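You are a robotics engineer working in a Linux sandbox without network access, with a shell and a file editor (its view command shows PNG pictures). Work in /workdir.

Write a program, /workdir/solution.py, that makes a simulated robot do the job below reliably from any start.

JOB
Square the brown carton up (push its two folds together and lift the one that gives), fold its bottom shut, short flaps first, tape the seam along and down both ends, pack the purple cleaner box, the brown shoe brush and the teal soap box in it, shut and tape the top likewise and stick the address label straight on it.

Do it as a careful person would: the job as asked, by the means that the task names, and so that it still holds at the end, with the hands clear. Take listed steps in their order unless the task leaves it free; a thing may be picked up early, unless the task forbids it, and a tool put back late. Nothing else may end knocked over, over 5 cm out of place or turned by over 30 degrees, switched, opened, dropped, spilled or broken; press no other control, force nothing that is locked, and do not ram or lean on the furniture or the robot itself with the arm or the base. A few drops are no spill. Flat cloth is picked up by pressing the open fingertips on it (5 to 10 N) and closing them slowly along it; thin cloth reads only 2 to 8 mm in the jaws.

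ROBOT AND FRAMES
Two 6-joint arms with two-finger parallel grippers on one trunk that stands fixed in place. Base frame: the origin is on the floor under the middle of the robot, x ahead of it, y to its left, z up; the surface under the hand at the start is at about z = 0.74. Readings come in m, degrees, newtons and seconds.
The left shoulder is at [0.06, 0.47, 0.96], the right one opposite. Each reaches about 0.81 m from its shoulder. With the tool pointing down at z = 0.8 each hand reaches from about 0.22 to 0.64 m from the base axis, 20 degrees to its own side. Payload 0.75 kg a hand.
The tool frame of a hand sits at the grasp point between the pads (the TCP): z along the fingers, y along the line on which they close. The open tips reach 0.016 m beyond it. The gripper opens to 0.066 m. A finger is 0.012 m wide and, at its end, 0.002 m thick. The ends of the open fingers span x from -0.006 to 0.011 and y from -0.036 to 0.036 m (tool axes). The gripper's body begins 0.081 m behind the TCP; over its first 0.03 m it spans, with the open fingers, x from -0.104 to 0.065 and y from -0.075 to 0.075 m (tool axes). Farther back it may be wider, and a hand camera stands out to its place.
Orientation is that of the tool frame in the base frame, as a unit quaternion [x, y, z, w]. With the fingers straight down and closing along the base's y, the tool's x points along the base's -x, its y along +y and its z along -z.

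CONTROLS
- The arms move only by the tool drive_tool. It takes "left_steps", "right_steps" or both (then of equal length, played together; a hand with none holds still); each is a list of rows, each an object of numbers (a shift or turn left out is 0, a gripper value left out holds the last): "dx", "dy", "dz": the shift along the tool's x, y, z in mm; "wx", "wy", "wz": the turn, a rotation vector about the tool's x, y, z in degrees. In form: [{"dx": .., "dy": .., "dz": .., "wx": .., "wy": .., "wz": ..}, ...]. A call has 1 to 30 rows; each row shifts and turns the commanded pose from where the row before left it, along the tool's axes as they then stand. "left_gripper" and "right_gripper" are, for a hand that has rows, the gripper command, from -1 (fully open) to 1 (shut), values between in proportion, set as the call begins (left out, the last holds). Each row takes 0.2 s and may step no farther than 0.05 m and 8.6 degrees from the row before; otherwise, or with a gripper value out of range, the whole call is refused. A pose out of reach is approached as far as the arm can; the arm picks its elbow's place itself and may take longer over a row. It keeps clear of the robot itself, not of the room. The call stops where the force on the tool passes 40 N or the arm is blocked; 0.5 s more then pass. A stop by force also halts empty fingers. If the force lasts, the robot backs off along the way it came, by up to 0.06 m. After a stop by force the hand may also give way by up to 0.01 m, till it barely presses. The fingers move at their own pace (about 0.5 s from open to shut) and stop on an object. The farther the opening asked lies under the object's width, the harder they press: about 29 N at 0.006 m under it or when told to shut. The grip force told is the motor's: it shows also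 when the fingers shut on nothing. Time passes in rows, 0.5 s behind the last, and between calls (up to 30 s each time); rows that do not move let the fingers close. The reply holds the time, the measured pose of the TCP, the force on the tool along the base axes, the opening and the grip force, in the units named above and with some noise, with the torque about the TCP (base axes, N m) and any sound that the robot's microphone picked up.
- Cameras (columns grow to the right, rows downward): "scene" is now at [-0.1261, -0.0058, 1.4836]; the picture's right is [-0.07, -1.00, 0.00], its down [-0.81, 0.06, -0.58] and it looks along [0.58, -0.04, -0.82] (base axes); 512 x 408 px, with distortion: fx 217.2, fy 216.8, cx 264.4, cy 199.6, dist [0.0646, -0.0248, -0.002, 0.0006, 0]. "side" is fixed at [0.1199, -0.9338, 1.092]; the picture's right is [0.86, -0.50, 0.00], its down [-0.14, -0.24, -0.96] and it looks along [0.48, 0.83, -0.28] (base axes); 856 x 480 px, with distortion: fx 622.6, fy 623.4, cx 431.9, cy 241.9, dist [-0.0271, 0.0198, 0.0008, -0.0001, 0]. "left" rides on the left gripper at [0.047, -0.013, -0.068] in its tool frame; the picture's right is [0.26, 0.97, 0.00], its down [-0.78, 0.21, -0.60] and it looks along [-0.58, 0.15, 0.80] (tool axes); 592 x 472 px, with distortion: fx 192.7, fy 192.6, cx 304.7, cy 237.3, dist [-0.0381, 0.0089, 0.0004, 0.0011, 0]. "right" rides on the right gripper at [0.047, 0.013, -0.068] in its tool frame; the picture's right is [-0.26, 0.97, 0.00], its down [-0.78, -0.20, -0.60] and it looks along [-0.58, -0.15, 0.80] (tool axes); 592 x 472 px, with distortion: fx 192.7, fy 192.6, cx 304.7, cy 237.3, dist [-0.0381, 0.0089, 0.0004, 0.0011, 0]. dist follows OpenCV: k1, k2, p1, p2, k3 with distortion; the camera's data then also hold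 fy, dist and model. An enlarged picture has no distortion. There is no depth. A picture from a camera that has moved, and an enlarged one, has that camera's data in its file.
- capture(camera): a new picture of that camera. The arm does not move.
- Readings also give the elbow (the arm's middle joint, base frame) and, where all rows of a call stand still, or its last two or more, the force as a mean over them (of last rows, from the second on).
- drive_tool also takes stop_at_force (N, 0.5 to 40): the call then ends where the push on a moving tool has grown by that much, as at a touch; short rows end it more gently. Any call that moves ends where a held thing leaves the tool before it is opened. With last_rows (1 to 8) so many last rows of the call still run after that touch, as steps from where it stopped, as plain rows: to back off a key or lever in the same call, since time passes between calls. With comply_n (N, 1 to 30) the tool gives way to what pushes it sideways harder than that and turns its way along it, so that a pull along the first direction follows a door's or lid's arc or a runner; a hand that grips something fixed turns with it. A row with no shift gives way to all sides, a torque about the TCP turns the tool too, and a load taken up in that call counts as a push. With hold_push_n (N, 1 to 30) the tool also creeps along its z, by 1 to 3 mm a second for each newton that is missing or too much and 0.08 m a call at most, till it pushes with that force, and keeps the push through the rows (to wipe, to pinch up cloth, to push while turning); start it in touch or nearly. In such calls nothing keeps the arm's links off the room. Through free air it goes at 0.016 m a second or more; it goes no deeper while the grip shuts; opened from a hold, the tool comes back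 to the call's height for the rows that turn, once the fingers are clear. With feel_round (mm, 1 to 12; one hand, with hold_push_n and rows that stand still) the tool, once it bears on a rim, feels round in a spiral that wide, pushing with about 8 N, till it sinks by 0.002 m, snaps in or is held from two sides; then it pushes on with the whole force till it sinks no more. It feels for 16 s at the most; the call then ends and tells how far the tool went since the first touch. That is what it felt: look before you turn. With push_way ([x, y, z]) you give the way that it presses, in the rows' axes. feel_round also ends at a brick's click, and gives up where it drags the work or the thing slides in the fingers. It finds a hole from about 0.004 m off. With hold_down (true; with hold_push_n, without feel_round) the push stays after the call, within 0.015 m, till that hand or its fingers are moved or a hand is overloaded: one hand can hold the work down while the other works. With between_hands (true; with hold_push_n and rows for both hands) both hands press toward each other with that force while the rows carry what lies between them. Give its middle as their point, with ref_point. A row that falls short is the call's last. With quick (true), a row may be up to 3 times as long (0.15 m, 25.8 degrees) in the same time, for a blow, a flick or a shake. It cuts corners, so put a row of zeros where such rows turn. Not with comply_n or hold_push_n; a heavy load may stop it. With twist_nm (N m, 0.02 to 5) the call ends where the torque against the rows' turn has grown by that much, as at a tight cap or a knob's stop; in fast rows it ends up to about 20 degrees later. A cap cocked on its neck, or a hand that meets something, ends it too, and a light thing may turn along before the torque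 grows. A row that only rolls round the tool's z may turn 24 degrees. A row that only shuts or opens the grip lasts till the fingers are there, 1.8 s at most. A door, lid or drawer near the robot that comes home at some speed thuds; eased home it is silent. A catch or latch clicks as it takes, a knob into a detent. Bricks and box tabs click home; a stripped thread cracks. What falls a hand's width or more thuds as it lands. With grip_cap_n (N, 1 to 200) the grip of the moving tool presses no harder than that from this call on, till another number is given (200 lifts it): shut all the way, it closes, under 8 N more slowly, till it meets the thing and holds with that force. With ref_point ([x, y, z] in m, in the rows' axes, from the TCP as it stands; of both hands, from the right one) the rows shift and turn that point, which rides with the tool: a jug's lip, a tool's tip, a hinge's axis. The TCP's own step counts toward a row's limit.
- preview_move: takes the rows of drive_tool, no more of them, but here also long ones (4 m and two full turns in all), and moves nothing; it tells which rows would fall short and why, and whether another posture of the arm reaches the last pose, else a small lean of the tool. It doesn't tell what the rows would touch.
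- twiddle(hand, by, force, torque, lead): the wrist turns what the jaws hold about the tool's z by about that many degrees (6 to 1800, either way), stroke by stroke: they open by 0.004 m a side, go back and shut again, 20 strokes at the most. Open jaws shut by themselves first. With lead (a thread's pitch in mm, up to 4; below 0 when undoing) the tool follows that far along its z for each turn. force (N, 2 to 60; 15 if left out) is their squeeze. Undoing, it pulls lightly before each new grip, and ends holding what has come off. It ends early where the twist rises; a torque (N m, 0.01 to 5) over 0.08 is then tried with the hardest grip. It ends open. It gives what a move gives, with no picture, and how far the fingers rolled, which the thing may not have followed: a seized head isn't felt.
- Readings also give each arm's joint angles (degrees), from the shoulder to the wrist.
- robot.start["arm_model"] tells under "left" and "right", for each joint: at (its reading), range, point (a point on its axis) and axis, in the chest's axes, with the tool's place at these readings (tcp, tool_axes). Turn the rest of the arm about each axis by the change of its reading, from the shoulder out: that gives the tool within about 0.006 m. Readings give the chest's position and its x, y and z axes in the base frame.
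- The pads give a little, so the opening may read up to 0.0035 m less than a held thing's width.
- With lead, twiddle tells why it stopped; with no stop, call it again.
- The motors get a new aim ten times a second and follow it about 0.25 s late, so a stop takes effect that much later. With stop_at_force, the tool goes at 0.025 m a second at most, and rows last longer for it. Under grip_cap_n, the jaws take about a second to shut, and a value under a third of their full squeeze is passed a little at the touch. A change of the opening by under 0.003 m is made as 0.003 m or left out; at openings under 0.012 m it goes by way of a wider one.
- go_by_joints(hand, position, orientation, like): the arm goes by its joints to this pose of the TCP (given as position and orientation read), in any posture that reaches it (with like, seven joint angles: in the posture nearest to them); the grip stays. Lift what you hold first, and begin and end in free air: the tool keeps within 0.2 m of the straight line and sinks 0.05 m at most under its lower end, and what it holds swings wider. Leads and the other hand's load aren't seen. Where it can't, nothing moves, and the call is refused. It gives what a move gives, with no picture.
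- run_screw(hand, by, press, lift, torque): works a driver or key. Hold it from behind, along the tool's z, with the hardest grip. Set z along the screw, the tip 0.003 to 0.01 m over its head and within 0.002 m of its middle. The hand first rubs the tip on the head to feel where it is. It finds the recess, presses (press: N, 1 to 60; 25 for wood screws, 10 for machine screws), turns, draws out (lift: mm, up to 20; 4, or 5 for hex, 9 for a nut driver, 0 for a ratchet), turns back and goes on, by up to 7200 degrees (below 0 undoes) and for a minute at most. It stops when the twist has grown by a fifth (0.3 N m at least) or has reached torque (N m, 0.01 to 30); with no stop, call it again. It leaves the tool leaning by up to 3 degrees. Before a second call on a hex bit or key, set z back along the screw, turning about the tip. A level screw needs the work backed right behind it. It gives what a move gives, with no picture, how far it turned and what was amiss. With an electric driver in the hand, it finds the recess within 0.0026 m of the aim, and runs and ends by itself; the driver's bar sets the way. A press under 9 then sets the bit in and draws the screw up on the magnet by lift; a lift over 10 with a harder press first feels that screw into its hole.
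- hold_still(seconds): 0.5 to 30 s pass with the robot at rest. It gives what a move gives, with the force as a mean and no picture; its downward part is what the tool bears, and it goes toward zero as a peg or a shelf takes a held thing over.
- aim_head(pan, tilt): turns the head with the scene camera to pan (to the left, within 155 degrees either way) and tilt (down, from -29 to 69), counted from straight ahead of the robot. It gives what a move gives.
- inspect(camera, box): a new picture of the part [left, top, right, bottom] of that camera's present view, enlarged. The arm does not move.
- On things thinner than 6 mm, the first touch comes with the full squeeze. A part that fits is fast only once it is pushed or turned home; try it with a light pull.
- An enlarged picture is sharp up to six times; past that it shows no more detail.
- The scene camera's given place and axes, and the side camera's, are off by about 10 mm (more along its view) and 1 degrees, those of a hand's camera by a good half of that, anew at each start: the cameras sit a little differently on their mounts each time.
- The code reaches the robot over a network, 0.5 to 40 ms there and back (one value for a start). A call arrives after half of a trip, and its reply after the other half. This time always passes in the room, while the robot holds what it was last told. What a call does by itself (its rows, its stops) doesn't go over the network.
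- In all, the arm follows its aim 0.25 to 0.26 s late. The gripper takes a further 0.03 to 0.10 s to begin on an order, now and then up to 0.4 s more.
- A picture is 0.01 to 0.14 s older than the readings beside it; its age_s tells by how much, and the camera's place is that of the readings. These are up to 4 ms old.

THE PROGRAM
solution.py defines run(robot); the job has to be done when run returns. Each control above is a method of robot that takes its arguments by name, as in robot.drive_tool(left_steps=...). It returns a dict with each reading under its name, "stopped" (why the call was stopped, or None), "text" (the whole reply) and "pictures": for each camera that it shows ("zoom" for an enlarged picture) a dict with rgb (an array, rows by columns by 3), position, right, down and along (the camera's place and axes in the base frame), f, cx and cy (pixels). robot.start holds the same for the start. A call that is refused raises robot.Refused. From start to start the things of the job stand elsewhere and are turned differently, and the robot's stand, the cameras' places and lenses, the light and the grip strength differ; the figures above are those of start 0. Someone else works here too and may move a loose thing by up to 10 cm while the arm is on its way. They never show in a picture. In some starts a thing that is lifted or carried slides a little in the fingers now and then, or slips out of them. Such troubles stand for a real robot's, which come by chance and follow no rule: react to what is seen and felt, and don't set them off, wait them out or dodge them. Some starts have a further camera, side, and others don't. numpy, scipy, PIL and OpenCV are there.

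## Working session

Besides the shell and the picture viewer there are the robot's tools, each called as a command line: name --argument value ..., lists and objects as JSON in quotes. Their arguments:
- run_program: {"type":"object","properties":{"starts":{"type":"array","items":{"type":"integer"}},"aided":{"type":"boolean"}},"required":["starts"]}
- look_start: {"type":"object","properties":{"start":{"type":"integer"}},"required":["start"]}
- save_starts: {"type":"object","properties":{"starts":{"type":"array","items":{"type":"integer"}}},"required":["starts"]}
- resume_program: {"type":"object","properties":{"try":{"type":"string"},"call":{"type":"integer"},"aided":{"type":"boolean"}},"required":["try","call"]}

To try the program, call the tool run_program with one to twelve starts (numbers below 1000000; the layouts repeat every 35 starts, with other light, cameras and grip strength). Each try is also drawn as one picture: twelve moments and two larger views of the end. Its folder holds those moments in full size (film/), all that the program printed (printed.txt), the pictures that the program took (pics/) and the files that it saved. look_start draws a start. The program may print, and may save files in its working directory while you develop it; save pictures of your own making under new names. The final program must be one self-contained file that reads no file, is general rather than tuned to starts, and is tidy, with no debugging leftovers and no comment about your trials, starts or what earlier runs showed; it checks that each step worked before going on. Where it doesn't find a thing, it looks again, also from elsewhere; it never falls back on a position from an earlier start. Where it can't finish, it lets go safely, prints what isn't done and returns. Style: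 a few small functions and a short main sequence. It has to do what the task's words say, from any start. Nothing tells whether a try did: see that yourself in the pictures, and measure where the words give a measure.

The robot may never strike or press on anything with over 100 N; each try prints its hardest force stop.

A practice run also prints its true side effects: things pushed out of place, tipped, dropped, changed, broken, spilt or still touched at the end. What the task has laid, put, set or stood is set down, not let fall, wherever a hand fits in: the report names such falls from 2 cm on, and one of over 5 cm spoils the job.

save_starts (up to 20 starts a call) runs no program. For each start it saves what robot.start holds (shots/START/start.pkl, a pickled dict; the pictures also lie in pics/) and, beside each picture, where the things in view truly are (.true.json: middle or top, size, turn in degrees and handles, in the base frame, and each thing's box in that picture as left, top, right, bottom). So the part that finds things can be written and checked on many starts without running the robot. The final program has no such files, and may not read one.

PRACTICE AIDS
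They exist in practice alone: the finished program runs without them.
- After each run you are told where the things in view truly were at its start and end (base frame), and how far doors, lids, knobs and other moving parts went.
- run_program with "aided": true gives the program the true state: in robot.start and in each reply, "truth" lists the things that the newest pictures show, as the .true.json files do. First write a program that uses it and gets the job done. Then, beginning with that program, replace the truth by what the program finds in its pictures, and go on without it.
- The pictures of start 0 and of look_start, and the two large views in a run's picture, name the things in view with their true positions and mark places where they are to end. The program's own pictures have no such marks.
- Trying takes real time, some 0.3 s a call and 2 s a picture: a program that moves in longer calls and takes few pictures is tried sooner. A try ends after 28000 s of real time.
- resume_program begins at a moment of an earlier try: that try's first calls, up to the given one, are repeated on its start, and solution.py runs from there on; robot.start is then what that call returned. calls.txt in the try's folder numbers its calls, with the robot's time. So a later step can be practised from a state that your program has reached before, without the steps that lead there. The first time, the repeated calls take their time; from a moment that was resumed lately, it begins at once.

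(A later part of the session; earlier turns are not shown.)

```bash
cd /workdir; cat src/k_tape.py src/l_label.py src/m_main.py; cat tools/tail.py tools/build.py tools/ed.py tools/v.py tools/fake.py
```

```text
# ------------------------------------------------------------------ taping

def on_handle(gun):
    """The right hand over the gun's handle, with its camera toward the nose."""
    return {RIGHT: rolled_within(RIGHT, (gun.place(GUN_GRIP + UP * GUN_HEIGHT), rot_z(gun.yaw) @ rot_x(180)), -167, 167)}


def rolling(box, held, along, height, lean, across=0.0):
    """The right hand's pose with the roller at this place over the top, and the handle leant toward the robot."""
    u, w = heading(box.yaw)
    nose = tilted(u, lean)
    R = np.column_stack([nose, np.cross(-w, nose), -w]) @ held[1].T
    return box.at(along, across, box.top + height) - R @ held[0], R


def see_gun(job):
    return held_gun(job.eyes.from_hand(RIGHT), job.rig.pose(RIGHT))


def take_gun(job):
    rig = job.rig
    gun = job.gun = job.approach(job.gun, lambda g: raised(on_handle(g), .15), jaws={RIGHT: .055})
    rig.swing(raised(on_handle(gun), .12))
    rig.move(raised(on_handle(gun), .04), settle=True)
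    rig.move(on_handle(gun), step=.015, settle=True)
    rig.take([RIGHT], .016, .03)
    job.put_back = lambda: lay_gun_down(job)
    nose = heading(gun.yaw)[0]                # the gun sags about its nose as the handle rises
    rig.move(*(raised(on_handle(gun), .19 * (UP * sin(a) + nose * (1 - cos(a)))) for a in (15, 30, 45)),
             raised(on_handle(gun), UP * .22 + nose * .035), step=.025)


def lay_gun_down(job):
    """Sets the gun's nose where it lay, and lowers the handle about it."""
    rig, R = job.rig, on_handle(job.gun)[RIGHT][1]
    job.put_back = None
    roller = see_gun(job)[0]
    rig.swing({RIGHT: (job.gun.place(ROLLER + UP * .1) - R @ roller, R)}, roller)
    roller, axes = see_gun(job)
    sag = math.degrees(math.asin(axes[2, 0]))
    ends = [job.gun.place(GUN_GRIP + UP * GUN_HEIGHT) + R @ rot_y(sag) @ roller * vec(1, 1, 0) + UP * height
            for height in (.03, 0, -.002, -.002)]
    path = [{RIGHT: (end - R @ rot_y(sag * part) @ roller, R)} for end, part in zip(ends, (0, 0, .5, 1))]
    rig.move(path[0], settle=True)
    rig.move(*path[1:], step=.01)
    rig.grip({RIGHT: .055})
    rig.move(raised(path[-1], .16), step=.03)


class Strip:
    """Leads the roller over a shut carton, from its far end toward the robot."""

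    def __init__(self, job):
        self.job, self.rig, self.held = job, job.rig, see_gun(job)

    def pose(self, along, height, lean, across=0.0):
        """The handle leans more than asked where the reach calls for it."""
        for more in range(0, 20, 2):
            pose = rolling(self.job.carton, self.held, along, height, lean + more, across)
            if along < 0 or np.linalg.norm(to_wrist(RIGHT, pose)) < .597:
                break
        return {RIGHT: leaning(RIGHT, pose, .599)}

    def roll(self, *places, step=.007, settle=False):
        """Returns whether tape was heard to come off the roll."""
        self.rig.heard.clear()
        self.rig.move(*(self.pose(*place) for place in places), step=step, settle=settle)
        return "rip" in self.rig.heard

    def swing(self, *place):
        self.rig.swing(self.pose(*place), self.held[0])
        self.held = see_gun(self.job)

    def tack(self):
        """Shuts the right flap with the roller and holds both flaps with a short piece, torn off upward."""
        self.rig.swing(self.pose(.045, .13, 0, -.02))
        self.held = see_gun(self.job)
        self.roll((.045, .07, 0, -.018), step=.03, settle=True)
        stuck = self.roll((.045, -.01, 0, -.013), (-.005, -.01, 0), step=.008)
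        self.roll((0, .15, 0), step=.025)
        self.held = see_gun(self.job)
        return stuck

    def far_end(self):
        self.roll((.15, .06, 0), (.147, -.035, -4), step=.035, settle=True)
        stuck = self.roll((.093, -.035, -8), (.093, -.008, -8))
        self.roll((.116, .002, -5), (.116, .026, 0), (.098, .026, 0))
        return stuck

    def seam(self):
        self.roll((.098, -.008, 0), (-.1, -.008, 0), step=.008)

    def near_end(self):
        self.roll((-.1, .012, 0))
        self.swing(-.105, .032, 68)
        self.roll((-.14, .02, 68), (-.14, -.008, 68), step=.01)
        self.roll((-.098, -.006, 70))
        self.roll((-.15, -.006, 70), step=.012)

    def tear_off(self):
        self.swing(-.2, .06, 30)
        self.roll((-.2, .14, 20), step=.025)


def bare_places(job):
    """Which of the seam and the near end show no tape."""
    box = job.carton
    view = job.eyes.look(box.at(z=box.top), .2)
    places = {"seam": [box.at(along, 0, box.top) for along in np.linspace(-.095, .095, 12)],
              "near end": [box.at(-.114, across, box.top - .02) for across in (-.006, 0, .006)]}
    seen = {name: np.array(points)[view.sample(view.light, np.array(points)) > .22] for name, points in places.items()}
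    return [name for name, points in seen.items() if (view.sample(view.hue[..., 0], points) < .27).sum() > 1]


def tape(job):
    """Tapes the seam and both ends of the carton, which the left hand holds."""
    rig = job.rig
    take_gun(job)
    job.find_carton()
    strip = Strip(job)
    if not (strip.tack() or strip.tack()):
        raise Failed("the tape does not take")
    far_end = False
    for _ in range(3):
        job.find_carton(replace(job.carton, right=90))
        far_end |= strip.far_end()
        strip.seam()
        strip.near_end()
        strip.tear_off()
        rig.swing(strip.pose(0, .15, 0, -.16))
        strip.held = see_gun(job)
        job.find_carton()
        bare = bare_places(job) + ["far end"] * (not far_end)
        if not bare:
            break
    rig.move(backed({LEFT: rig.goal(LEFT)}, .03), raised(backed({LEFT: rig.goal(LEFT)}, .09), .04))
    lay_gun_down(job)
    if bare:
        raise Failed("no tape on the " + " and the ".join(bare))


# ------------------------------------------------------------------ the label

PINCHED = .037                              # from the label's middle to the fingertips


def label_pinch(label, dip=24, z=None):
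    """The left fingers above and below the label's near edge, coming from the left and dipping with the label."""
    along, across = heading(label.yaw)
    R = turn(across * dip) @ frame(heading(label.yaw - 45)[0], heading(label.yaw - 135)[0])
    return by_tip(label.at(-PINCHED, 0, z or TABLE + label.size[2]), R)


def take_label(job):
    rig = job.rig
    rig.jump(LEFT, shifted(label_pinch(job.label), vec(-.08, .08, .2)), flipped=True)
    label = job.label = job.approach(job.label, lambda l: raised(backed({LEFT: label_pinch(l)}, .06), .09),
                                     jaws={LEFT: .024})
    pinch, back = {LEFT: label_pinch(label)}, -heading(label.yaw)[0]
    rig.move(backed(pinch, .035), settle=True)
    rig.move(pinch, step=.008, settle=True)
    rig.grip({LEFT: 0})
    rig.move(raised(pinch, back * .03 + UP * .012), raised(pinch, back * .07 + UP * .07), step=.01)
    rig.move(raised(pinch, back * .08 + UP * .19))


def laying(spot, height):
    """The hand on the arc by which the label, free end first, comes down on its place."""
    forward_by = .011 + .06 - math.sqrt(.06 ** 2 - min(height, .048) ** 2)
    pose = label_pinch(spot, 58, TABLE + spot.size[2] + .017 + height)
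    return {LEFT: shifted(pose, heading(spot.yaw)[0] * forward_by)}


def dabbing(spot, along, height):
    u, w = heading(spot.yaw)
    return {RIGHT: leaning(RIGHT, by_tip(spot.at(along, 0, TABLE + spot.size[2] + height), frame(tilted(w, 22), -u)))}


def label_spot(box):
    return Label(*box.at(0, -.04)[:2], box.yaw, (.09, .06, box.top - TABLE))


def stick_label(job):
    """Lays the label on the top, beside the seam and along it, and presses it down."""
    rig = job.rig
    take_label(job)
    rig.jump(LEFT, laying(label_spot(job.carton), .16)[LEFT])
    box = job.approach(job.carton, lambda b: laying(label_spot(b), .11) | backed(dabbing(label_spot(b), .04, 0), .14),
                       jaws={RIGHT: 0})
    spot = label_spot(box)
    rig.move(laying(spot, .065), settle=True)
    rig.move(*(laying(spot, height) for height in (.048, .04, .03, .02, .01, 0)), step=.006)
    rig.move(dabbing(spot, .03, .015), settle=True)
    rig.move(dabbing(spot, .03, -.012), step=.005)
    rig.grip({LEFT: .012})
    rig.move(backed(laying(spot, 0), .04), step=.008)
    rig.move(raised(backed(laying(spot, 0), .1), heading(box.yaw)[1] * .15 + UP * .05))
    for along in (0, -.03):
        rig.move(dabbing(spot, along + .03, .012), dabbing(spot, along, .012), step=.02)
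        rig.move(dabbing(spot, along, -.012), step=.006)
    rig.move(dabbing(spot, -.03, .02), backed(dabbing(spot, -.03, .05), .16))
    box, label = job.find_carton(), job.eyes.find(spot)
    if not label.is_at(label_spot(box), .04, 8):
        raise Failed("the label is not straight on the top")


# ------------------------------------------------------------------ the job

def let_go(job):
    """Sets down what the hands hold, and takes them out of the way."""
    rig = job.rig
    put_back, job.put_back = job.put_back, None
    moves = [put_back] if put_back else []
    moves += [lambda: rig.grip({hand: min(rig.width(hand) + .015, OPEN) for hand in SIDE}),
              lambda: rig.move(backed(rig.goals(), .04), step=.02),
              lambda: rig.move({hand: leaning(hand, (vec(*p[:2], max(p[2], 1.03)), R)) for hand, (p, R) in rig.goals().items()}),
              lambda: rig.jump(LEFT, READY[LEFT]), lambda: rig.jump(RIGHT, READY[RIGHT])]
    for move in moves:
        try:
            move()
        except (Failed, job.robot.Refused) as trouble:
            print(f"While letting go: {trouble}")


def attempt(job, step, *arguments):
    """Does a step, with a few more tries if it fails."""
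    for _ in range(4):
        try:
            return step(job, *arguments)
        except (Failed, job.robot.Refused) as trouble:
            print(f"{step.__name__}: {trouble}")
            let_go(job)
    raise GaveUp


def seal_bottom(job):
    shut_bottom(job)
    tape(job)


def seal_top(job):
    shut_top(job)
    tape(job)


STEPS = [("look the table over", survey), ("clear the work place", clear_table),
         ("square the carton up", square_up), ("stand it on its top flaps", stand_up),
         ("fold the short bottom flaps", crease_bottom), ("turn it to the gun", turn_to_work),
         ("shut and tape the bottom", seal_bottom), ("turn it over", turn_over), ("open the top", open_top),
         *((f"pack the {name}", pack, name) for name in PACKING),
         ("fold the short top flaps", crease_top), ("shut and tape the top", seal_top),
         ("stick the label on", stick_label)]


def run(robot):
    job = Job(robot)
    for number, (_, step, *arguments) in enumerate(STEPS):
        try:
            attempt(job, step, *arguments)
        except GaveUp:
            print("Not done: " + "; ".join(name for name, *_ in STEPS[number:]))
            return
    for hand in SIDE:
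        job.rig.jump(hand, READY[hand])
# ---- development only: logging, truth, resuming
import sys,pickle,glob,time,traceback,os
np.set_printoptions(precision=3,suppress=True,linewidth=200)
LOG=open('log.txt','a'); DATA=open('data.pkl','ab')
def log(*a): print(*a,file=LOG,flush=True)
def caller(skip=('move','swing','follow','play','grip','take','wait','jump','roll','approach','call','f','find','look','views','from_hand','dev_find','<lambda>','see_gun','find_carton','<genexpr>','<dictcomp>','dev_gun')):
    f=sys._getframe(1); out=[]
    while f and len(out)<1:
        if f.f_code.co_name not in skip and f.f_code.co_name!='caller': out.append(f'{f.f_code.co_name}:{f.f_lineno-f.f_code.co_firstlineno}')
        f=f.f_back
    return out[0]
def cpose(T):
    th=[t['now'] if 'left' in n or 'right' in n else 180-t['now'] for n,t in T.items() if n.endswith(' wall')]; th=th[0] if th else 90
    e=vec(cos(th),0,sin(th)); n=vec(-sin(th),0,cos(th)); V=vec(0,1,0)
    mid={'front':-.075*e-vec(0,0,.002),'back':.075*e+vec(0,0,.002),'left':vec(-.11,0,0)+.002*n,'right':vec(.11,0,0)-.002*n}; P=[];Q=[]
    for k,m in mid.items():
        w=T.get('brown carton' if k=='front' else f'brown carton {k} wall')
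        if w: P.append(m); Q.append(w['centre'])
        for f,s in(('top',1),('bottom',-1)):
            t=T.get(f'brown carton {k} {f} flap')
            if t: P.append(m+V*s*(.046 if k in('front','back') else .042)); Q.append(t['pivot'])
    if len(P)<3: return None
    P,Q=np.array(P),np.array(Q); R=Rotation.align_vectors(Q-Q.mean(0),P-P.mean(0))[0].as_matrix(); return Q.mean(0)-R@P.mean(0),R,th
def carton_text(T):
    c=cpose(T)
    if not c: return '-'
    c,M,th=c; yaw=wrap(math.degrees(math.atan2(M[1,0],M[0,0]))+45,180)-45
    return f"c{c} yaw{yaw:.1f} uz{M[2,0]:.2f} vz{M[2,1]:.2f} th{th:.0f} "+' '.join(f"{n[13]}{n.split()[3][0]}{t['now']:.0f}" for n,t in sorted(T.items()) if n.endswith(' flap') and abs(t['now'])>4)
NAMES={'cleaner box':'purple cleaner box','shoe brush':'brown shoe brush','soap box':'teal soap box','label':'address label'}
class Spy:
    def __init__(s,robot): s.r=robot; s.start=robot.start; s.Refused=robot.Refused; s.n=0; s.T={}; s.job=None; s.last=robot.start; s.pics=0; s.t0=time.time()
    def call(s,name,**k):
        try: r=getattr(s.r,name)(**k)
        except s.Refused as e: log('   REFUSED',name,caller(),e); raise
        s.n+=1; s.last=r if 'time_s' in r else s.last; s.pics=s.n
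        if name in('capture','inspect') and 'truth' in r: s.T={t['name']:t for t in r['truth']}
        return r
    def __getattr__(s,name):
        def f(**k):
            r=s.call(name,**k)
            if name in('drive_tool','go_by_joints','hold_still') and s.job:
                rig=s.job.rig; rig.reply=r; who=caller(); hands=[h for h in SIDE if k.get(h+'_steps') or k.get('hand')==h]
                n=len(k.get(hands[0]+'_steps',[])) if hands else 0
                for h in hands: a=rig.arms[h]; pickle.dump((s.n,who,h,name,n,a.joints-a.offset,a.way,a.bias,inverse(h,a.command,a.reading(r)),a.reading(r),r[h+'_contact_force'],r[h+'_ft_torque'],r['stopped']),DATA); DATA.flush()
                heard=re.findall(r'heard[^\n]*',r['text'])
                log(f"{s.n:4d} {r['time_s']:6.1f} {who:20s} {name[0]}{n:<2d}",*[f"{h[0].upper()}{np.round(1000*(rig.pose(h)[0]-rig.goal(h)[0])).astype(int)} w{1000*rig.width(h):.0f} F{np.linalg.norm(r[h+'_contact_force']):.0f}" for h in hands],*heard,re.sub(r'the force on the tool passed its limit| ?\(the readings.*','',r['stopped'] or ''))
                if CONFIG.get('snap')=='all' and who.split(':')[0] not in('calibrate','survey') or who.split(':')[0] in CONFIG.get('snap','').split():
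                    if n>1 and getattr(s.job,'carton',None):
                        s.job.eyes.look(s.job.carton.at(z=.83) if 'good' not in who else rig.pose(LEFT)[0],.27); log(f'        pic{s.pics}',carton_text(s.T))
                        if CONFIG.get('side') and 'side' in s.start['pictures']: s.call('capture',camera='side')
            return r
        return f
_find=Eyes.find
def dev_find(self,guess,reach=.3):
    spy=self.robot; t0=time.process_time()
    try: t=_find(self,guess,reach)
    except Failed: log(f'     FIND FAILED pic{spy.pics}',guess,'|',carton_text(spy.T)); raise
    finally: FINDS.append((spy.pics,guess,locals().get('t'),self.fix,self.whole.white)); pickle.dump([(p,*[None if x is None else (type(x).__name__,vars(x)) for x in(g,f)],a,b) for p,g,f,a,b in FINDS],open('finds.pkl','wb'))
    T=spy.T; txt=f"({t.x:.3f} {t.y:.3f} {t.yaw:.0f})"+''.join(f' {k}{getattr(t,k):.0f}' for k in t.loose)
    if t.name=='carton':
        c=cpose(T)
        if c: txt+=f" err{np.round(1000*((t.centre() if isinstance(t,Sleeve) else t.at(z=t.middle))-c[0])).astype(int)} | "+carton_text(T)
    else:
        k=T.get(NAMES.get(t.name)) or next((v for n,v in T.items() if t.name=='tape gun' and 'gun' in n and 'centre' in v),None)
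        if k: txt+=f" err{np.round(1000*(t.at()-k['centre'])[:2]).astype(int)} {wrap(t.yaw-k['yaw']-90*(t.name=='label'),180):.0f} z{k['centre'][2]:.3f} tilt{k['tilt']}"
    log(f'     find pic{spy.pics} {caller()} {t.name}',txt,f'{time.process_time()-t0:.1f}s'); return t
FINDS=[]; Eyes.find=dev_find
_see=see_gun
def dev_gun(job):
    roller,axes=_see(job); p,R=job.rig.pose(RIGHT); k=next((v for n,v in job.robot.T.items() if 'gun' in n and 'centre' in v),None)
    log(f'     gun pic{job.robot.pics} sag{math.degrees(math.asin(axes[2,0])):.0f} skew{math.degrees(math.asin(axes[1,0])):.0f} roller{roller}',np.round(1000*(p+R@(roller-axes@ROLLER)-k['centre'])).astype(int) if k else '')
    return roller,axes
see_gun=dev_gun
def pack_state(o):
    if isinstance(o,Thing): return ('T',type(o).__name__,dict(vars(o)))
    if isinstance(o,dict): return {k:pack_state(v) for k,v in o.items()}
    return o
def unpack_state(o):
    if isinstance(o,tuple) and len(o)==3 and isinstance(o[0],str) and o[0]=='T': return globals()[o[1]](**o[2])
    if isinstance(o,dict): return {k:unpack_state(v) for k,v in o.items()}
    return o
_print=print
def print(*a,**k):
    _print(*([str(a[0])[:90]] if 'file' not in k else a),**k)
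    if 'file' not in k: log('!!',str(a[0])[:90])
_attempt=attempt; STATES=[]
def attempt(job,step,*a):
    spy=job.robot; number=next((i for i,s in enumerate(STEPS) if s[1:]==(step,*a)),None)
    if number is not None:
        spy.job=job; log(f"== {number} {step.__name__} {a} after call {spy.n} t={spy.last['time_s']} real {time.time()-spy.t0:.0f}")
        STATES.append(dict(number=number,n=spy.n,pics=spy.pics,t=spy.last['time_s'],pos=spy.last['left_position']+spy.last['right_position'],job=pack_state({k:v for k,v in vars(job).items() if k not in('robot','rig','eyes','put_back')}),
                           arms={h:dict(vars(x)) for h,x in job.rig.arms.items()},eyes=(job.eyes.fix,job.eyes.mount,dict(vars(job.eyes.whole)) if not STATES else None)))
        pickle.dump(STATES,open('states.pkl','wb'))
        if number==1: log('fix',job.eyes.fix*vec(1e3,1e3,1e3,1,1,1),*[x.offset for x in job.rig.arms.values()],job.eyes.mount[RIGHT][0],'edge',job.edge)
        if number>CONFIG.get('to',99): raise GaveUp
    return _attempt(job,step,*a)
_run=run
if os.path.exists('/workdir/tools/exp.py') and CONFIG.get('exp'): exec(open('/workdir/tools/exp.py').read())
def run(robot):
    spy=Spy(robot); s=robot.start
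    try:
        if s['time_s']==0: return _run(spy)
        pos=s['left_position']+s['right_position']
        S=[(np.abs(np.subtract(x['pos'],pos)).max()+abs(x['t']-s['time_s'])*1e-4,f,x,X[0]) for f in glob.glob(f"/workdir/runs/{CONFIG.get('src',0):03d}_*/states.pkl") for X in [pickle.load(open(f,'rb'))] for x in X]
        d,f,x,first=min(S,key=lambda k:k[0]); log('state from',f,x['number'],d); spy.n=x['n']
        job=Job.__new__(Job); job.robot=spy; job.rig=Rig(spy); job.put_back=None; vars(job).update(unpack_state(x['job']))
        for h,a in job.rig.arms.items(): vars(a).update(x['arms'][h])
        e=job.eyes=Eyes.__new__(Eyes); e.rig,e.robot,e.fix,e.mount=job.rig,spy,*x['eyes'][:2]; e.whole=View.__new__(View); vars(e.whole).update(first['eyes'][2])
        spy.job=job
        if CONFIG.get('exp'): return globals()[CONFIG['exp']](job)
        for number,(_,step,*a) in enumerate(STEPS):
            if number>=x['number']: attempt(job,step,*a)
        for h in SIDE: job.rig.jump(h,READY[h])
    except GaveUp: pass
    except Exception: log(traceback.format_exc()); _print(traceback.format_exc()[-600:])
    finally:
        if spy.job and spy.job.carton: spy.job.eyes.look(spy.job.carton.at(z=.83),.2); log('END',spy.n,spy.last['time_s'],carton_text(spy.T)); log(*[f"\n    {n}: { {k:v for k,v in t.items() if k not in('box','name')} }" for n,t in spy.T.items() if 'now' not in t])
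"""build.py [dev] [k=v ...] -> solution.py"""
import sys,glob
src=''.join(open(f).read() for f in sorted(glob.glob('/workdir/src/[a-y]_*.py')))
if 'dev' in sys.argv:
    src+='\n\nCONFIG=dict(%s)\n'%','.join(a for a in sys.argv[1:] if '=' in a)+open('/workdir/tools/tail.py').read()
open('/workdir/solution.py','w').write(src); compile(src,'solution.py','exec'); print(len(src.splitlines()),'lines')
def sub(f,a,b,n=1):
    f='/workdir/src/'+f if '/' not in f else f
    import glob; f=glob.glob(f+'*')[0] if not f.endswith('.py') else f
    s=open(f).read(); assert s.count(a)==n,(f,a,s.count(a)); open(f,'w').write(s.replace(a,b))
def func(f,name,new):
    """replaces a top-level def/class (or a method, if name has leading spaces)"""
    import glob,re; f=glob.glob('/workdir/src/'+f+'*')[0]; s=open(f).read(); ind=len(name)-len(name.lstrip()); name=name.strip()
    m=re.search(r'^'+' '*ind+r'(def|class) '+name+r'\b',s,re.M); assert m,name
    e=re.search(r'\n+(?= {0,%d}\S)'%ind,s[m.end():]); end=m.end()+e.start() if e else len(s.rstrip('\n'))
    if new: s=s[:m.start()]+new.strip('\n')+s[end:]
    else: s=s[:m.start()]+s[end:].lstrip('\n')
    open(f,'w').write(s)
"""v.py RUN [kind] [idx list] [cols] [scale] -> view/m1.png"""
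import sys,glob; sys.path.insert(0,'/workdir/tools')
from mont import mont
from PIL import Image
run=sorted(glob.glob("/workdir/runs/*"))[-1] if sys.argv[1]=="last" else sorted(glob.glob(f"/workdir/runs/{int(sys.argv[1]):03d}_*"))[0] if sys.argv[1].isdigit() else sys.argv[1]
kind=sys.argv[2] if len(sys.argv)>2 else 'zoom'
f=sorted(glob.glob(f'{run}/film/*.png')) if kind=='film' else sorted(glob.glob(f'{run}/pics/*{kind}.png')) if not kind.startswith('/') else sorted(glob.glob(f'{run}{kind}'))
idx=eval(sys.argv[3]) if len(sys.argv)>3 and sys.argv[3]!='-' else range(len(f))
f=[f[i] for i in idx if -len(f)<=i<len(f)]
cols=int(sys.argv[4]) if len(sys.argv)>4 else 3
sc=float(sys.argv[5]) if len(sys.argv)>5 else .7
ims=[Image.open(x).convert('RGB') for x in f]; ims=[i.resize((int(i.width*sc),int(i.height*sc)),Image.LANCZOS) for i in ims]
mont(ims,'/workdir/view/m1.png',cols,labels=[x.split('/')[-1][:-4] for x in f]); print(len(f),run)
"""smoke test of solution.py with a kinematic robot and the start's pictures"""
import sys,os,pickle,numpy as np,cv2
os.makedirs('/tmp/fake',exist_ok=True); os.chdir('/tmp/fake'); open('log.txt','w').close()
S={}; exec(compile(open('/workdir/solution.py').read(),'solution.py','exec'),S); R_=S['Rotation']
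class Robot:
    class Refused(Exception): pass
    def __init__(s,n):
        s.start=pickle.load(open(f'/workdir/shots/{n}/start.pkl','rb')); s.t=0; s.w={}; s.q={}; s.c={}
        for h in('left','right'): s.q[h]=np.delete(s.start[h+'_joint angles'],2); s.c[h]=S['forward'](h,s.q[h]); s.w[h]=.066
    def rep(s):
        r=dict(stopped=None,text='heard: rip',time_s=s.t,pictures={})
        for h,q in s.q.items():
            p,R=S['forward'](h,q); r|={h+'_position':p.tolist(),h+'_orientation':R_.from_matrix(R).as_quat().tolist(),h+'_joint angles':np.insert(q,2,0).tolist(),h+'_gripper_width':s.w[h],h+'_contact_force':[0,0,0]}
        return r
    def drive_tool(s,**k):
        import json; json.dumps(k)
        for h in s.q:
            for row in k.get(h+'_steps',[]):
                d=np.array([row[x] for x in('dx','dy','dz')])/1000; w=np.array([row[x] for x in('wx','wy','wz')]); assert np.linalg.norm(d)<=.05 and np.linalg.norm(w)<=8.6
                p,R=s.c[h]; s.c[h]=(p+R@d,R@S['turn'](w)); q=S['inverse'](h,s.c[h],s.q[h]); s.q[h]=s.q[h] if q is None else q
            if h+'_gripper' in k: assert h+'_steps' in k; s.w[h]=(1-k[h+'_gripper'])*.033
        assert len({len(v) for n,v in k.items() if 'steps' in n})==1
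        s.t+=1; return s.rep()
    def go_by_joints(s,hand,position,orientation,like):
        s.c[hand]=(np.array(position),R_.from_quat(orientation).as_matrix()); s.q[hand]=S['inverse'](hand,s.c[hand],np.delete(like,2)); return s.rep()
    def hold_still(s,seconds): return s.rep()
    def aim_head(s,pan,tilt): return s.rep()
    def capture(s,camera): return dict(pictures={camera:s.start['pictures'][camera]})
    def inspect(s,camera,box):
        import json; json.dumps(box); c=dict(s.start['pictures'][camera]); K=np.array([[c['f'],0,c['cx']],[0,c['fy'],c['cy']],[0,0,1]]); k=512/(box[2]-box[0])
        K2=np.array([[c['f']*k,0,(c['cx']-box[0])*k],[0,c['f']*k,(c['cy']-box[1])*k],[0,0,1]]); m=cv2.initUndistortRectifyMap(K,np.array(c['dist']),None,K2,(512,408),cv2.CV_32FC1)
        c.update(rgb=cv2.remap(c['rgb'],*m,cv2.INTER_CUBIC),f=K2[0,0],cx=K2[0,2],cy=K2[1,2]); del c['fy'],c['dist']; return dict(pictures={'zoom':c})
real=S['fingertips']
S['fingertips']=lambda view,pose,reach:real(view,pose,reach) if reach<.02 else [(t,view.project(pose[0]+pose[1]@t)) for t in(S['vec'](0,.033,.016),S['vec'](0,-.033,.016))]
if len(sys.argv)>2:
    first=S['Eyes'].find; S['Eyes'].find=lambda s,g,reach=.3:first(s,g,reach) if s.rig.robot.n<60 else g
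    S['Rig'].take=lambda s,hands,a,b:(s.grip({h:b-.004 for h in hands}))
    S['held_gun']=lambda v,p:(lambda p,R:(p+R@S['ROLLER'],R))(*S['gun_in_tool'](35,0,0,0,.006)); S['Rig'].lag=lambda s,h:.003
S['run'](Robot(int(sys.argv[1])))
```

```bash
cd /workdir; cat tools/exp.py; cat runs/072_start5/log.txt | head -80; cat tools/stiff2.py
```

```text
def stiff(job):
    rig=job.rig; rig.swing(READY,jaws={LEFT:0,RIGHT:OPEN})
    for h,x,y,tilt,az in((RIGHT,.3,-.25,35,90),(RIGHT,.33,-.25,0,90),(RIGHT,.3,-.05,0,90),(LEFT,.33,.2,40,-90),(LEFT,.3,.08,20,-90)):
        u,v=heading(az); R=frame(tilted(u,tilt),vec(-1,0,0))
        P=lambda z:{h:by_tip(vec(x,y,TABLE+z)+R[:,1]*(np.sign(-R[2,1])*OPEN/2 if h==RIGHT and tilt else 0),R)}
        try:
            rig.swing(P(.1)); rig.move(P(.012),step=.02)
            for z in np.arange(.008,-.026,-.004):
                rig.move(P(z),step=.004); log('      z',round(z*1000),np.array(rig.reply[h+'_contact_force']),np.array(rig.reply[h+'_ft_torque']),np.round(rig.joints(h)-rig.arms[h].joints,2))
        except Failed as e: log('stop',np.array(rig.reply[h+'_contact_force']))
        rig.move(P(.12)); rig.jump(h,READY[h])
state from /workdir/runs/071_start5/states.pkl 2 0.00029999999999996696
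 129  131.7 stiff:1              d13 L[2 1 3] w0 F12 R[ 0  0 -1] w66 F12 
 130  134.2 stiff:6              d10 R[-2 -1 -2] w66 F6 
 131  136.0 stiff:6              d6  R[ 1  0 28] w65 F9 stopped in row 6 (right hand):  at 68 N
stop [-0.4 -4.3  7.8]
 132  137.4 stiff:10             d4  R[-3  1 -2] w66 F9 
 133  139.2 stiff:10             g0  R[-24 -74 175] w66 F8 
 134  141.3 stiff:6              d7  R[3 0 0] w66 F9 
 135  143.1 stiff:6              d6  R[-3 -1 -1] w66 F5 
 136  144.0 stiff:8              d2  R[-2 -1 -2] w66 F6 
      z 8 [1.4 1.2 5.8] [-0.27  0.25  0.05] [ 0.04  0.27  0.2   0.09  0.1  -0.13]
 137  145.0 stiff:8              d2  R[-2 -1 -2] w66 F6 
      z 4 [3.4 2.1 5. ] [-0.27  0.22  0.13] [ 0.04  0.02  0.49  0.19 -0.35 -0.13]
 138  145.9 stiff:8              d2  R[-3 -1  1] w66 F16 
      z 0 [-1.8 -2.8 15.9] [0.06 0.36 0.14] [ 0.04 -0.43  0.6   0.19  0.   -0.33]
 139  146.8 stiff:8              d2  R[-3 -1  5] w65 F26 
      z -4 [-5.5 -5.8 25. ] [0.23 0.42 0.22] [ 0.04 -1.09  0.61  0.29  0.55 -0.63]
 140  148.0 stiff:8              d2  R[-2 -1  9] w65 F6 stopped in row 2 (right hand):  at 40 N
stop [-0.7 -1.7  5.8]
 141  149.3 stiff:10             d4  R[ 2  0 -2] w66 F7 
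 142  150.6 stiff:10             g0  R[ -51 -108  157] w66 F11 
 143  153.4 stiff:6              d11 R[-2 -2 -1] w66 F14 
 144  155.3 stiff:6              d6  R[-3 -2 -3] w66 F6 
 145  156.3 stiff:8              d2  R[-3 -2 -4] w66 F5 
      z 8 [0.2 0.2 4.9] [-0.26  0.24 -0.02] [ 0.16  0.11  0.71 -0.01 -0.45  0.29]
 146  157.2 stiff:8              d2  R[-3 -2 -2] w66 F7 
      z 4 [-0.7 -0.9  7.4] [-0.15  0.2   0.03] [ 0.16 -0.06  0.7  -0.01 -0.37  0.29]
 147  158.1 stiff:8              d2  R[-3 -2  2] w65 F14 
      z 0 [-0.2 -2.  13.4] [-0.04  0.27  0.  ] [ 0.16 -0.54  0.71 -0.01 -0.    0.29]
 148  159.1 stiff:8              d2  R[-2 -1  6] w64 F20 
      z -4 [-3.1 -7.6 18.4] [0.01 0.32 0.09] [ 0.16 -1.02  0.72 -0.01  0.36  0.29]
 149  160.2 stiff:8              d2  R[-2 -1 10] w65 F6 stopped in row 2 (right hand):  at 40 N
stop [-1.8 -3.7  4.2]
 150  161.5 stiff:10             d4  R[ 0 -1 -3] w63 F8 
 151  163.2 stiff:10             g0  R[ -20 -307  158] w63 F11 
 152  166.0 stiff:6              d11 L[3 1 3] w0 F5 
 153  167.7 stiff:6              d6  L[ 5 -2  3] w0 F11 
 154  168.7 stiff:8              d2  L[ 5 -2  3] w0 F9 
      z 8 [-5.8  2.6  6.3] [-0.15  0.12 -0.17] [-0.19 -0.11 -0.76 -0.43  0.38  0.35]
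 155  169.6 stiff:8              d2  L[ 4 -2  2] w0 F10 
      z 4 [-6.8  3.9  6.2] [-0.22  0.12 -0.17] [-0.19  0.08 -0.72 -0.36  0.28  0.39]
 156  170.6 stiff:8              d2  L[ 4 -2  2] w0 F10 
      z 0 [-7.9  4.3  5.2] [-0.2   0.14 -0.18] [-0.19 -0.02 -0.67 -0.39  0.28  0.33]
 157  171.5 stiff:8              d2  L[ 5 -2  3] w0 F13 
      z -4 [-8.1  3.8  9.3] [ 0.09  0.03 -0.06] [-0.19 -0.03 -0.8  -0.5   0.26  0.14]
 158  172.4 stiff:8              d2  L[ 6 -2  6] w0 F20 
      z -8 [-7.3  9.4 16.2] [ 0.43  0.07 -0.08] [-0.49 -0.44 -0.63 -0.39  0.94 -0.36]
 159  173.4 stiff:8              d2  L[ 6 -2 10] w0 F37 
      z -12 [-13.   18.1  29.2] [ 0.53  0.19 -0.2 ] [-0.69 -1.06 -0.45 -0.97  1.31  0.03]
 160  174.5 stiff:8              d2  L[ 5 -2 14] w0 F4 stopped in row 2 (left hand):  at 46 N
stop [2.1 2.2 2.4]
 161  176.0 stiff:10             d5  L[ 2  1 -1] w0 F7 
 162  177.9 stiff:10             g0  L[-53  70 156] w0 F8 
 163  180.1 stiff:6              d8  L[-1 -1 -2] w0 F12 
 164  181.8 stiff:6              d6  L[-5  1 -3] w0 F5 
 165  182.8 stiff:8              d2  L[-4  2 -3] w0 F4 
      z 8 [-0.2 -0.7  4.2] [ 0.2   0.28 -0.14] [ 0.22  0.15  0.52  0.58 -0.03 -0.67]
 166  183.7 stiff:8              d2  L[-2 -1 -2] w0 F11 
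      z 4 [-5.5  7.3  5.3] [ 0.21  0.28 -0.15] [ 0.22  0.36 -0.35 -0.08  0.36 -0.05]
 167  184.6 stiff:8              d2  L[-1 -2  0] w0 F9 
      z 0 [-5.   6.2  4.2] [ 0.19  0.31 -0.14] [ 0.22  0.17 -0.41 -0.26  0.35  0.09]
 168  185.7 stiff:8              d2  L[-1 -2  2] w0 F20 
      z -4 [-4.8 10.7 16.1] [ 0.35  0.57 -0.29] [ 0.22 -0.13 -0.37 -0.35  0.52  0.05]
 169  186.6 stiff:8              d2  L[-1 -3  6] w0 F27 
      z -8 [-5.7 13.3 22.7] [ 0.38  0.59 -0.33] [ 0.22 -0.73 -0.21 -0.37  0.69 -0.18]
 170  187.6 stiff:8              d2  L[-1 -3 10] w0 F35 
      z -12 [-8.4 19.  28.3] [ 0.34  0.55 -0.31] [ 0.22 -1.33 -0.14 -0.7   1.15  0.11]
 171  188.7 stiff:8              d2  L[-1 -3 14] w0 F3 stopped in row 2 (left hand):  at 46 N
stop [-0.6  0.9  2.4]
 172  190.2 stiff:10             d5  L[ 2 -2 -2] w0 F7 
 173  191.8 stiff:10             g0  L[-21 191 158] w0 F11 
END 174 191.8 c[ 0.476 -0.076  0.746] yaw-88.5 uz0.00 vz0.01 th2 

    brown carton: {'centre': [0.474, -0.001, 0.742], 'size': [0.22, 0.091, 0.004], 'yaw': -88.0, 'tilt': 0, 'foot_top_z': [0.74, 0.743]} 
    purple cleaner box: {'centre': [0.483, 0.316, 0.761], 'size': [0.135, 0.042, 0.042], 'yaw': 3.0, 'tilt': 0, 'foot_top_z': [0.74, 0.782]} 
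    brown carton inside: {'top': [0.434, -0.002, 0.818], 'size': [0.208, 0.138], 'yaw': -88.0} 
    brown shoe brush: {'centre': [0.333, 0.685, 0.756], 'size': [0.104, 0.04, 0.033], 'yaw': -1.0, 'tilt': 0, 'foot_top_z': [0.74, 0.773]} 
    teal soap box: {'centre': [0.461, 0.709, 0.754], 'size': [0.07, 0.045, 0.028], 'yaw': -180.0, 'tilt': 0, 'foot_top_z': [0.74, 0.768]} 
    address label: {'centre': [0.595, 0.175, 0.815], 'size': [0.06, 0.09, 0.0], 'yaw': -94.0, 'tilt': 0, 'foot_top_z': [0.814, 0.816]} 
    red tape gun: {'centre': [0.424, -0.368, 0.769], 'size': [0.307, 0.125, 0.058], 'yaw': -4.0, 'tilt': 0, 'foot_top_z': [0.74, 0.798], 'handles': [[0.33, -0.379, 0.769]]} 
import sys,pickle,glob; sys.path.insert(0,'/workdir'); sys.path.insert(0,'/workdir/tools')
from stiff import *
for run in sorted(glob.glob('runs/019_*')):
    log=pickle.load(open(run+'/log.pkl','rb'))
    for h in SH:
        X=[];Y=[];XT=[];YT=[]
        for l in log:
            r=l['r']; q=np.delete(np.array(r[h+'_joint angles']),2); qm=near(h,*pose(r,h),q); qc=near(h,*l['cmd'][h],q)
            if abs(qm[4])<20: continue
            Ji=np.linalg.inv(jac(h,qm)).T; e=qc-qm; L=loads(qm)
            cols=[Ji[:,j]*e[j] for j in range(6)]+[Ji[:,1]*x for x in L]+[Ji[:,2]*x for x in L[1:]]
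            M=np.array(cols).T; X.append(M[:3]); Y.append(r[h+'_contact_force']); XT.append(M[3:]); YT.append(r[h+'_ft_torque'])
        for nm,X,Y in(('F',X,Y),('T',XT,YT)):
            X=np.vstack(X);Y=np.concatenate(Y); x,*_=np.linalg.lstsq(X,Y,rcond=None); print(run,h,nm,x,'res',np.std(X@x-Y).round(2),'std',Y.std().round(2))
```

```bash
cd /workdir; cat runs/071_start5/log.txt | tail -75
```

```text
 155  156.2 slide_flat:10        d12 R[13  3 24] w66 
        pic156 c[ 0.363 -0.042  0.747] yaw-89.1 uz-0.02 vz-0.00 th2 
 157  158.0 slide_flat:11        d6  R[-1 -1  0] w66 
        pic158 c[ 0.357 -0.042  0.746] yaw-89.5 uz-0.00 vz0.00 th2 
     find pic159 slide_flat:4 carton (0.351 0.031 -90) err[-6 -2  0] | c[ 0.357 -0.042  0.746] yaw-89.5 uz-0.00 vz0.00 th2  0.1s
 160  161.2 square_up:6          d12 L[-3  1 -3] w0 R[ 1 -1  0] w66 
        pic161 c[ 0.357 -0.042  0.746] yaw-89.5 uz0.00 vz-0.00 th2 
     find pic162 square_up:6 carton (0.352 0.029 -90) err[-6 -4  0] | c[ 0.357 -0.042  0.746] yaw-89.5 uz0.00 vz-0.00 th2  0.1s
 163  163.1 feel_table:2         d6  L[-1  0 -1] w0 R[-3 -3 -2] w66 
        pic164 c[ 0.357 -0.042  0.746] yaw-89.5 uz-0.00 vz0.00 th2 
 165  163.9 feel_table:2         d1  R[3 1 1] w66 
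 166  164.7 feel_table:2         d1  R[ 0 -1  1] w66 
 167  167.1 feel_table:3         d8  L[0 0 5] w0 R[4 0 9] w66 stopped in row 8 (right hand): the force on the tool passed its limit at 42 N (the readings are from after the stop); the commanded pose is now the measured one
        pic168 c[ 0.357 -0.042  0.746] yaw-89.5 uz-0.00 vz0.00 th2 
!! square_up: stopped in row 8 (right hand): the force on the tool passed its limit at 42 N (the readings are from after the stop); the commanded pose is now the measured one
 169  169.0 let_go:11            d3  L[ 0 -5  5] w14 R[0 0 0] w66 
        pic170 c[ 0.357 -0.042  0.746] yaw-89.5 uz-0.00 vz0.00 th2 
 171  170.2 let_go:11            d3  L[ 0  1 -2] w15 R[-3  0 -2] w66 
        pic172 c[ 0.357 -0.042  0.746] yaw-89.5 uz0.00 vz-0.00 th2 
 173  172.4 let_go:11            d8  L[ 0  2 -4] w15 R[-2 -2 -3] w66 
        pic174 c[ 0.357 -0.042  0.746] yaw-89.5 uz0.00 vz-0.00 th2 
 175  174.0 let_go:11            g0  L[-75  88  -1] w15 
 176  175.4 let_go:11            g0  R[ -75 -103    5] w66 
     find pic177 square_up:3 carton (0.351 0.030 -90) shear2 err[-6 -3  1] | c[ 0.357 -0.042  0.746] yaw-89.5 uz-0.00 vz-0.00 th2  0.1s
     find pic178 slide_flat:4 carton (0.352 0.030 -90) err[-5 -3  0] | c[ 0.357 -0.042  0.746] yaw-89.5 uz-0.00 vz-0.00 th2  0.1s
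 179  178.5 square_up:6          d11 L[-2  2 -2] w0 R[-2 -1 -1] w66 
        pic180 c[ 0.357 -0.042  0.746] yaw-89.5 uz0.00 vz-0.00 th2 
     find pic181 square_up:6 carton (0.352 0.029 -90) err[-5 -4  0] | c[ 0.357 -0.042  0.746] yaw-89.5 uz0.00 vz-0.00 th2  0.1s
 182  180.6 feel_table:2         d6  L[ 0  1 -2] w0 R[-3 -3 -3] w66 
        pic183 c[ 0.357 -0.042  0.746] yaw-89.5 uz-0.00 vz0.00 th2 
 184  181.4 feel_table:2         d1  L[0 0 3] w0 R[2 2 1] w66 
 185  182.2 feel_table:2         d1  L[-1  0 -3] w0 R[ 0 -1  1] w66 
 186  184.8 feel_table:3         d8  L[ 1 -1  5] w0 R[ 3 -1  9] w66 stopped in row 8 (right hand): the force on the tool passed its limit at 40 N (the readings are from after the stop); the commanded pose is now the measured one
        pic187 c[ 0.357 -0.042  0.746] yaw-89.5 uz-0.00 vz0.00 th2 
!! square_up: stopped in row 8 (right hand): the force on the tool passed its limit at 40 N (the readings are from after the stop); the commanded pose is now the measured one
 188  186.2 let_go:11            d3  L[-1 -6  5] w13 R[0 0 1] w66 
        pic189 c[ 0.357 -0.042  0.746] yaw-89.5 uz-0.00 vz0.00 th2 
 190  187.4 let_go:11            d3  L[-1  0 -1] w15 R[-1 -1 -2] w66 
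        pic191 c[ 0.357 -0.042  0.746] yaw-89.5 uz0.00 vz-0.00 th2 
 192  189.7 let_go:11            d8  L[ 1  3 -2] w15 R[ 1 -1 -1] w66 
        pic193 c[ 0.357 -0.042  0.746] yaw-89.5 uz0.00 vz-0.00 th2 
 194  191.3 let_go:11            g0  L[-76  88  -1] w15 
 195  192.7 let_go:11            g0  R[ -74 -103    4] w66 
     find pic196 square_up:3 carton (0.350 0.030 -90) shear3 err[-7 -3  2] | c[ 0.357 -0.042  0.746] yaw-89.5 uz-0.00 vz-0.00 th2  0.1s
     find pic197 slide_flat:4 carton (0.352 0.030 -90) err[-5 -3  0] | c[ 0.357 -0.042  0.746] yaw-89.5 uz-0.00 vz-0.00 th2  0.1s
 198  195.8 square_up:6          d11 L[-2  1 -4] w0 R[-1  0 -1] w66 
        pic199 c[ 0.357 -0.042  0.746] yaw-89.5 uz-0.00 vz0.00 th2 
     find pic200 square_up:6 carton (0.352 0.029 -90) err[-5 -4  0] | c[ 0.357 -0.042  0.746] yaw-89.5 uz-0.00 vz0.00 th2  0.1s
 201  197.8 feel_table:2         d6  L[-1 -1 -3] w0 R[-2 -2 -3] w66 
        pic202 c[ 0.357 -0.042  0.746] yaw-89.5 uz-0.00 vz0.00 th2 
 203  198.6 feel_table:2         d1  L[3 2 3] w0 R[2 1 2] w66 
 204  199.4 feel_table:2         d1  L[-2  1 -2] w0 R[ 0 -1  0] w66 
 205  201.9 feel_table:3         d8  L[-2 -1  5] w0 R[ 3 -1  8] w66 stopped in row 8 (right hand): the force on the tool passed its limit at 40 N (the readings are from after the stop); the commanded pose is now the measured one
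        pic206 c[ 0.357 -0.042  0.746] yaw-89.5 uz-0.00 vz0.00 th2 
!! square_up: stopped in row 8 (right hand): the force on the tool passed its limit at 40 N (the readings are from after the stop); the commanded pose is now the measured one
 207  203.3 let_go:11            d3  L[ 0 -5  5] w13 R[0 0 1] w66 
        pic208 c[ 0.357 -0.042  0.746] yaw-89.5 uz-0.00 vz0.00 th2 
 209  204.6 let_go:11            d3  L[-1  0 -2] w15 R[-1 -1 -1] w66 
        pic210 c[ 0.357 -0.042  0.746] yaw-89.5 uz0.00 vz-0.00 th2 
 211  206.9 let_go:11            d8  L[ 2  1 -3] w15 R[ 1 -1 -1] w66 
        pic212 c[ 0.357 -0.042  0.746] yaw-89.5 uz0.00 vz-0.00 th2 
 213  208.5 let_go:11            g0  L[-74  88  -1] w15 
 214  209.9 let_go:11            g0  R[ -74 -103    4] w66 
!! Not done: square the carton up; stand it on its top flaps; fold the short bottom flaps; turn it to the gun; shut and tape the bottom; turn it over; open the top; pack the cleaner box; pack the shoe brush; pack the soap box; fold the short top flaps; shut and tape the top; stick the label on
END 215 209.9 c[ 0.357 -0.042  0.746] yaw-89.5 uz-0.00 vz-0.00 th2 

    brown carton: {'centre': [0.356, 0.033, 0.742], 'size': [0.22, 0.091, 0.004], 'yaw': -89.0, 'tilt': 0, 'foot_top_z': [0.74, 0.743]} 
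    purple cleaner box: {'centre': [0.483, 0.316, 0.761], 'size': [0.135, 0.042, 0.042], 'yaw': 3.0, 'tilt': 0, 'foot_top_z': [0.74, 0.782]} 
    brown carton inside: {'top': [0.317, 0.033, 0.818], 'size': [0.208, 0.138], 'yaw': -89.0} 
    brown shoe brush: {'centre': [0.333, 0.685, 0.756], 'size': [0.104, 0.04, 0.033], 'yaw': -1.0, 'tilt': 0, 'foot_top_z': [0.74, 0.773]} 
    teal soap box: {'centre': [0.461, 0.709, 0.754], 'size': [0.07, 0.045, 0.028], 'yaw': -180.0, 'tilt': 0, 'foot_top_z': [0.74, 0.768]} 
    address label: {'centre': [0.595, 0.175, 0.815], 'size': [0.06, 0.09, 0.0], 'yaw': -94.0, 'tilt': 0, 'foot_top_z': [0.814, 0.816]} 
    red tape gun: {'centre': [0.424, -0.369, 0.769], 'size': [0.307, 0.125, 0.058], 'yaw': -7.0, 'tilt': 0, 'foot_top_z': [0.74, 0.798], 'handles': [[0.329, -0.375, 0.769]]} 
    yellow knob: {'centre': [0.313, -0.582, 0.75], 'size': [0.033, 0.029, 0.02], 'yaw': 90.0, 'tilt': 0, 'foot_top_z': [0.74, 0.76]} 
    folded teal t-shirt: {'centre': [0.428, 0.513, 0.771], 'size': [0.215, 0.244, 0.021], 'yaw': -89.0, 'tilt': 0, 'foot_top_z': [0.759, 0.783]}
```

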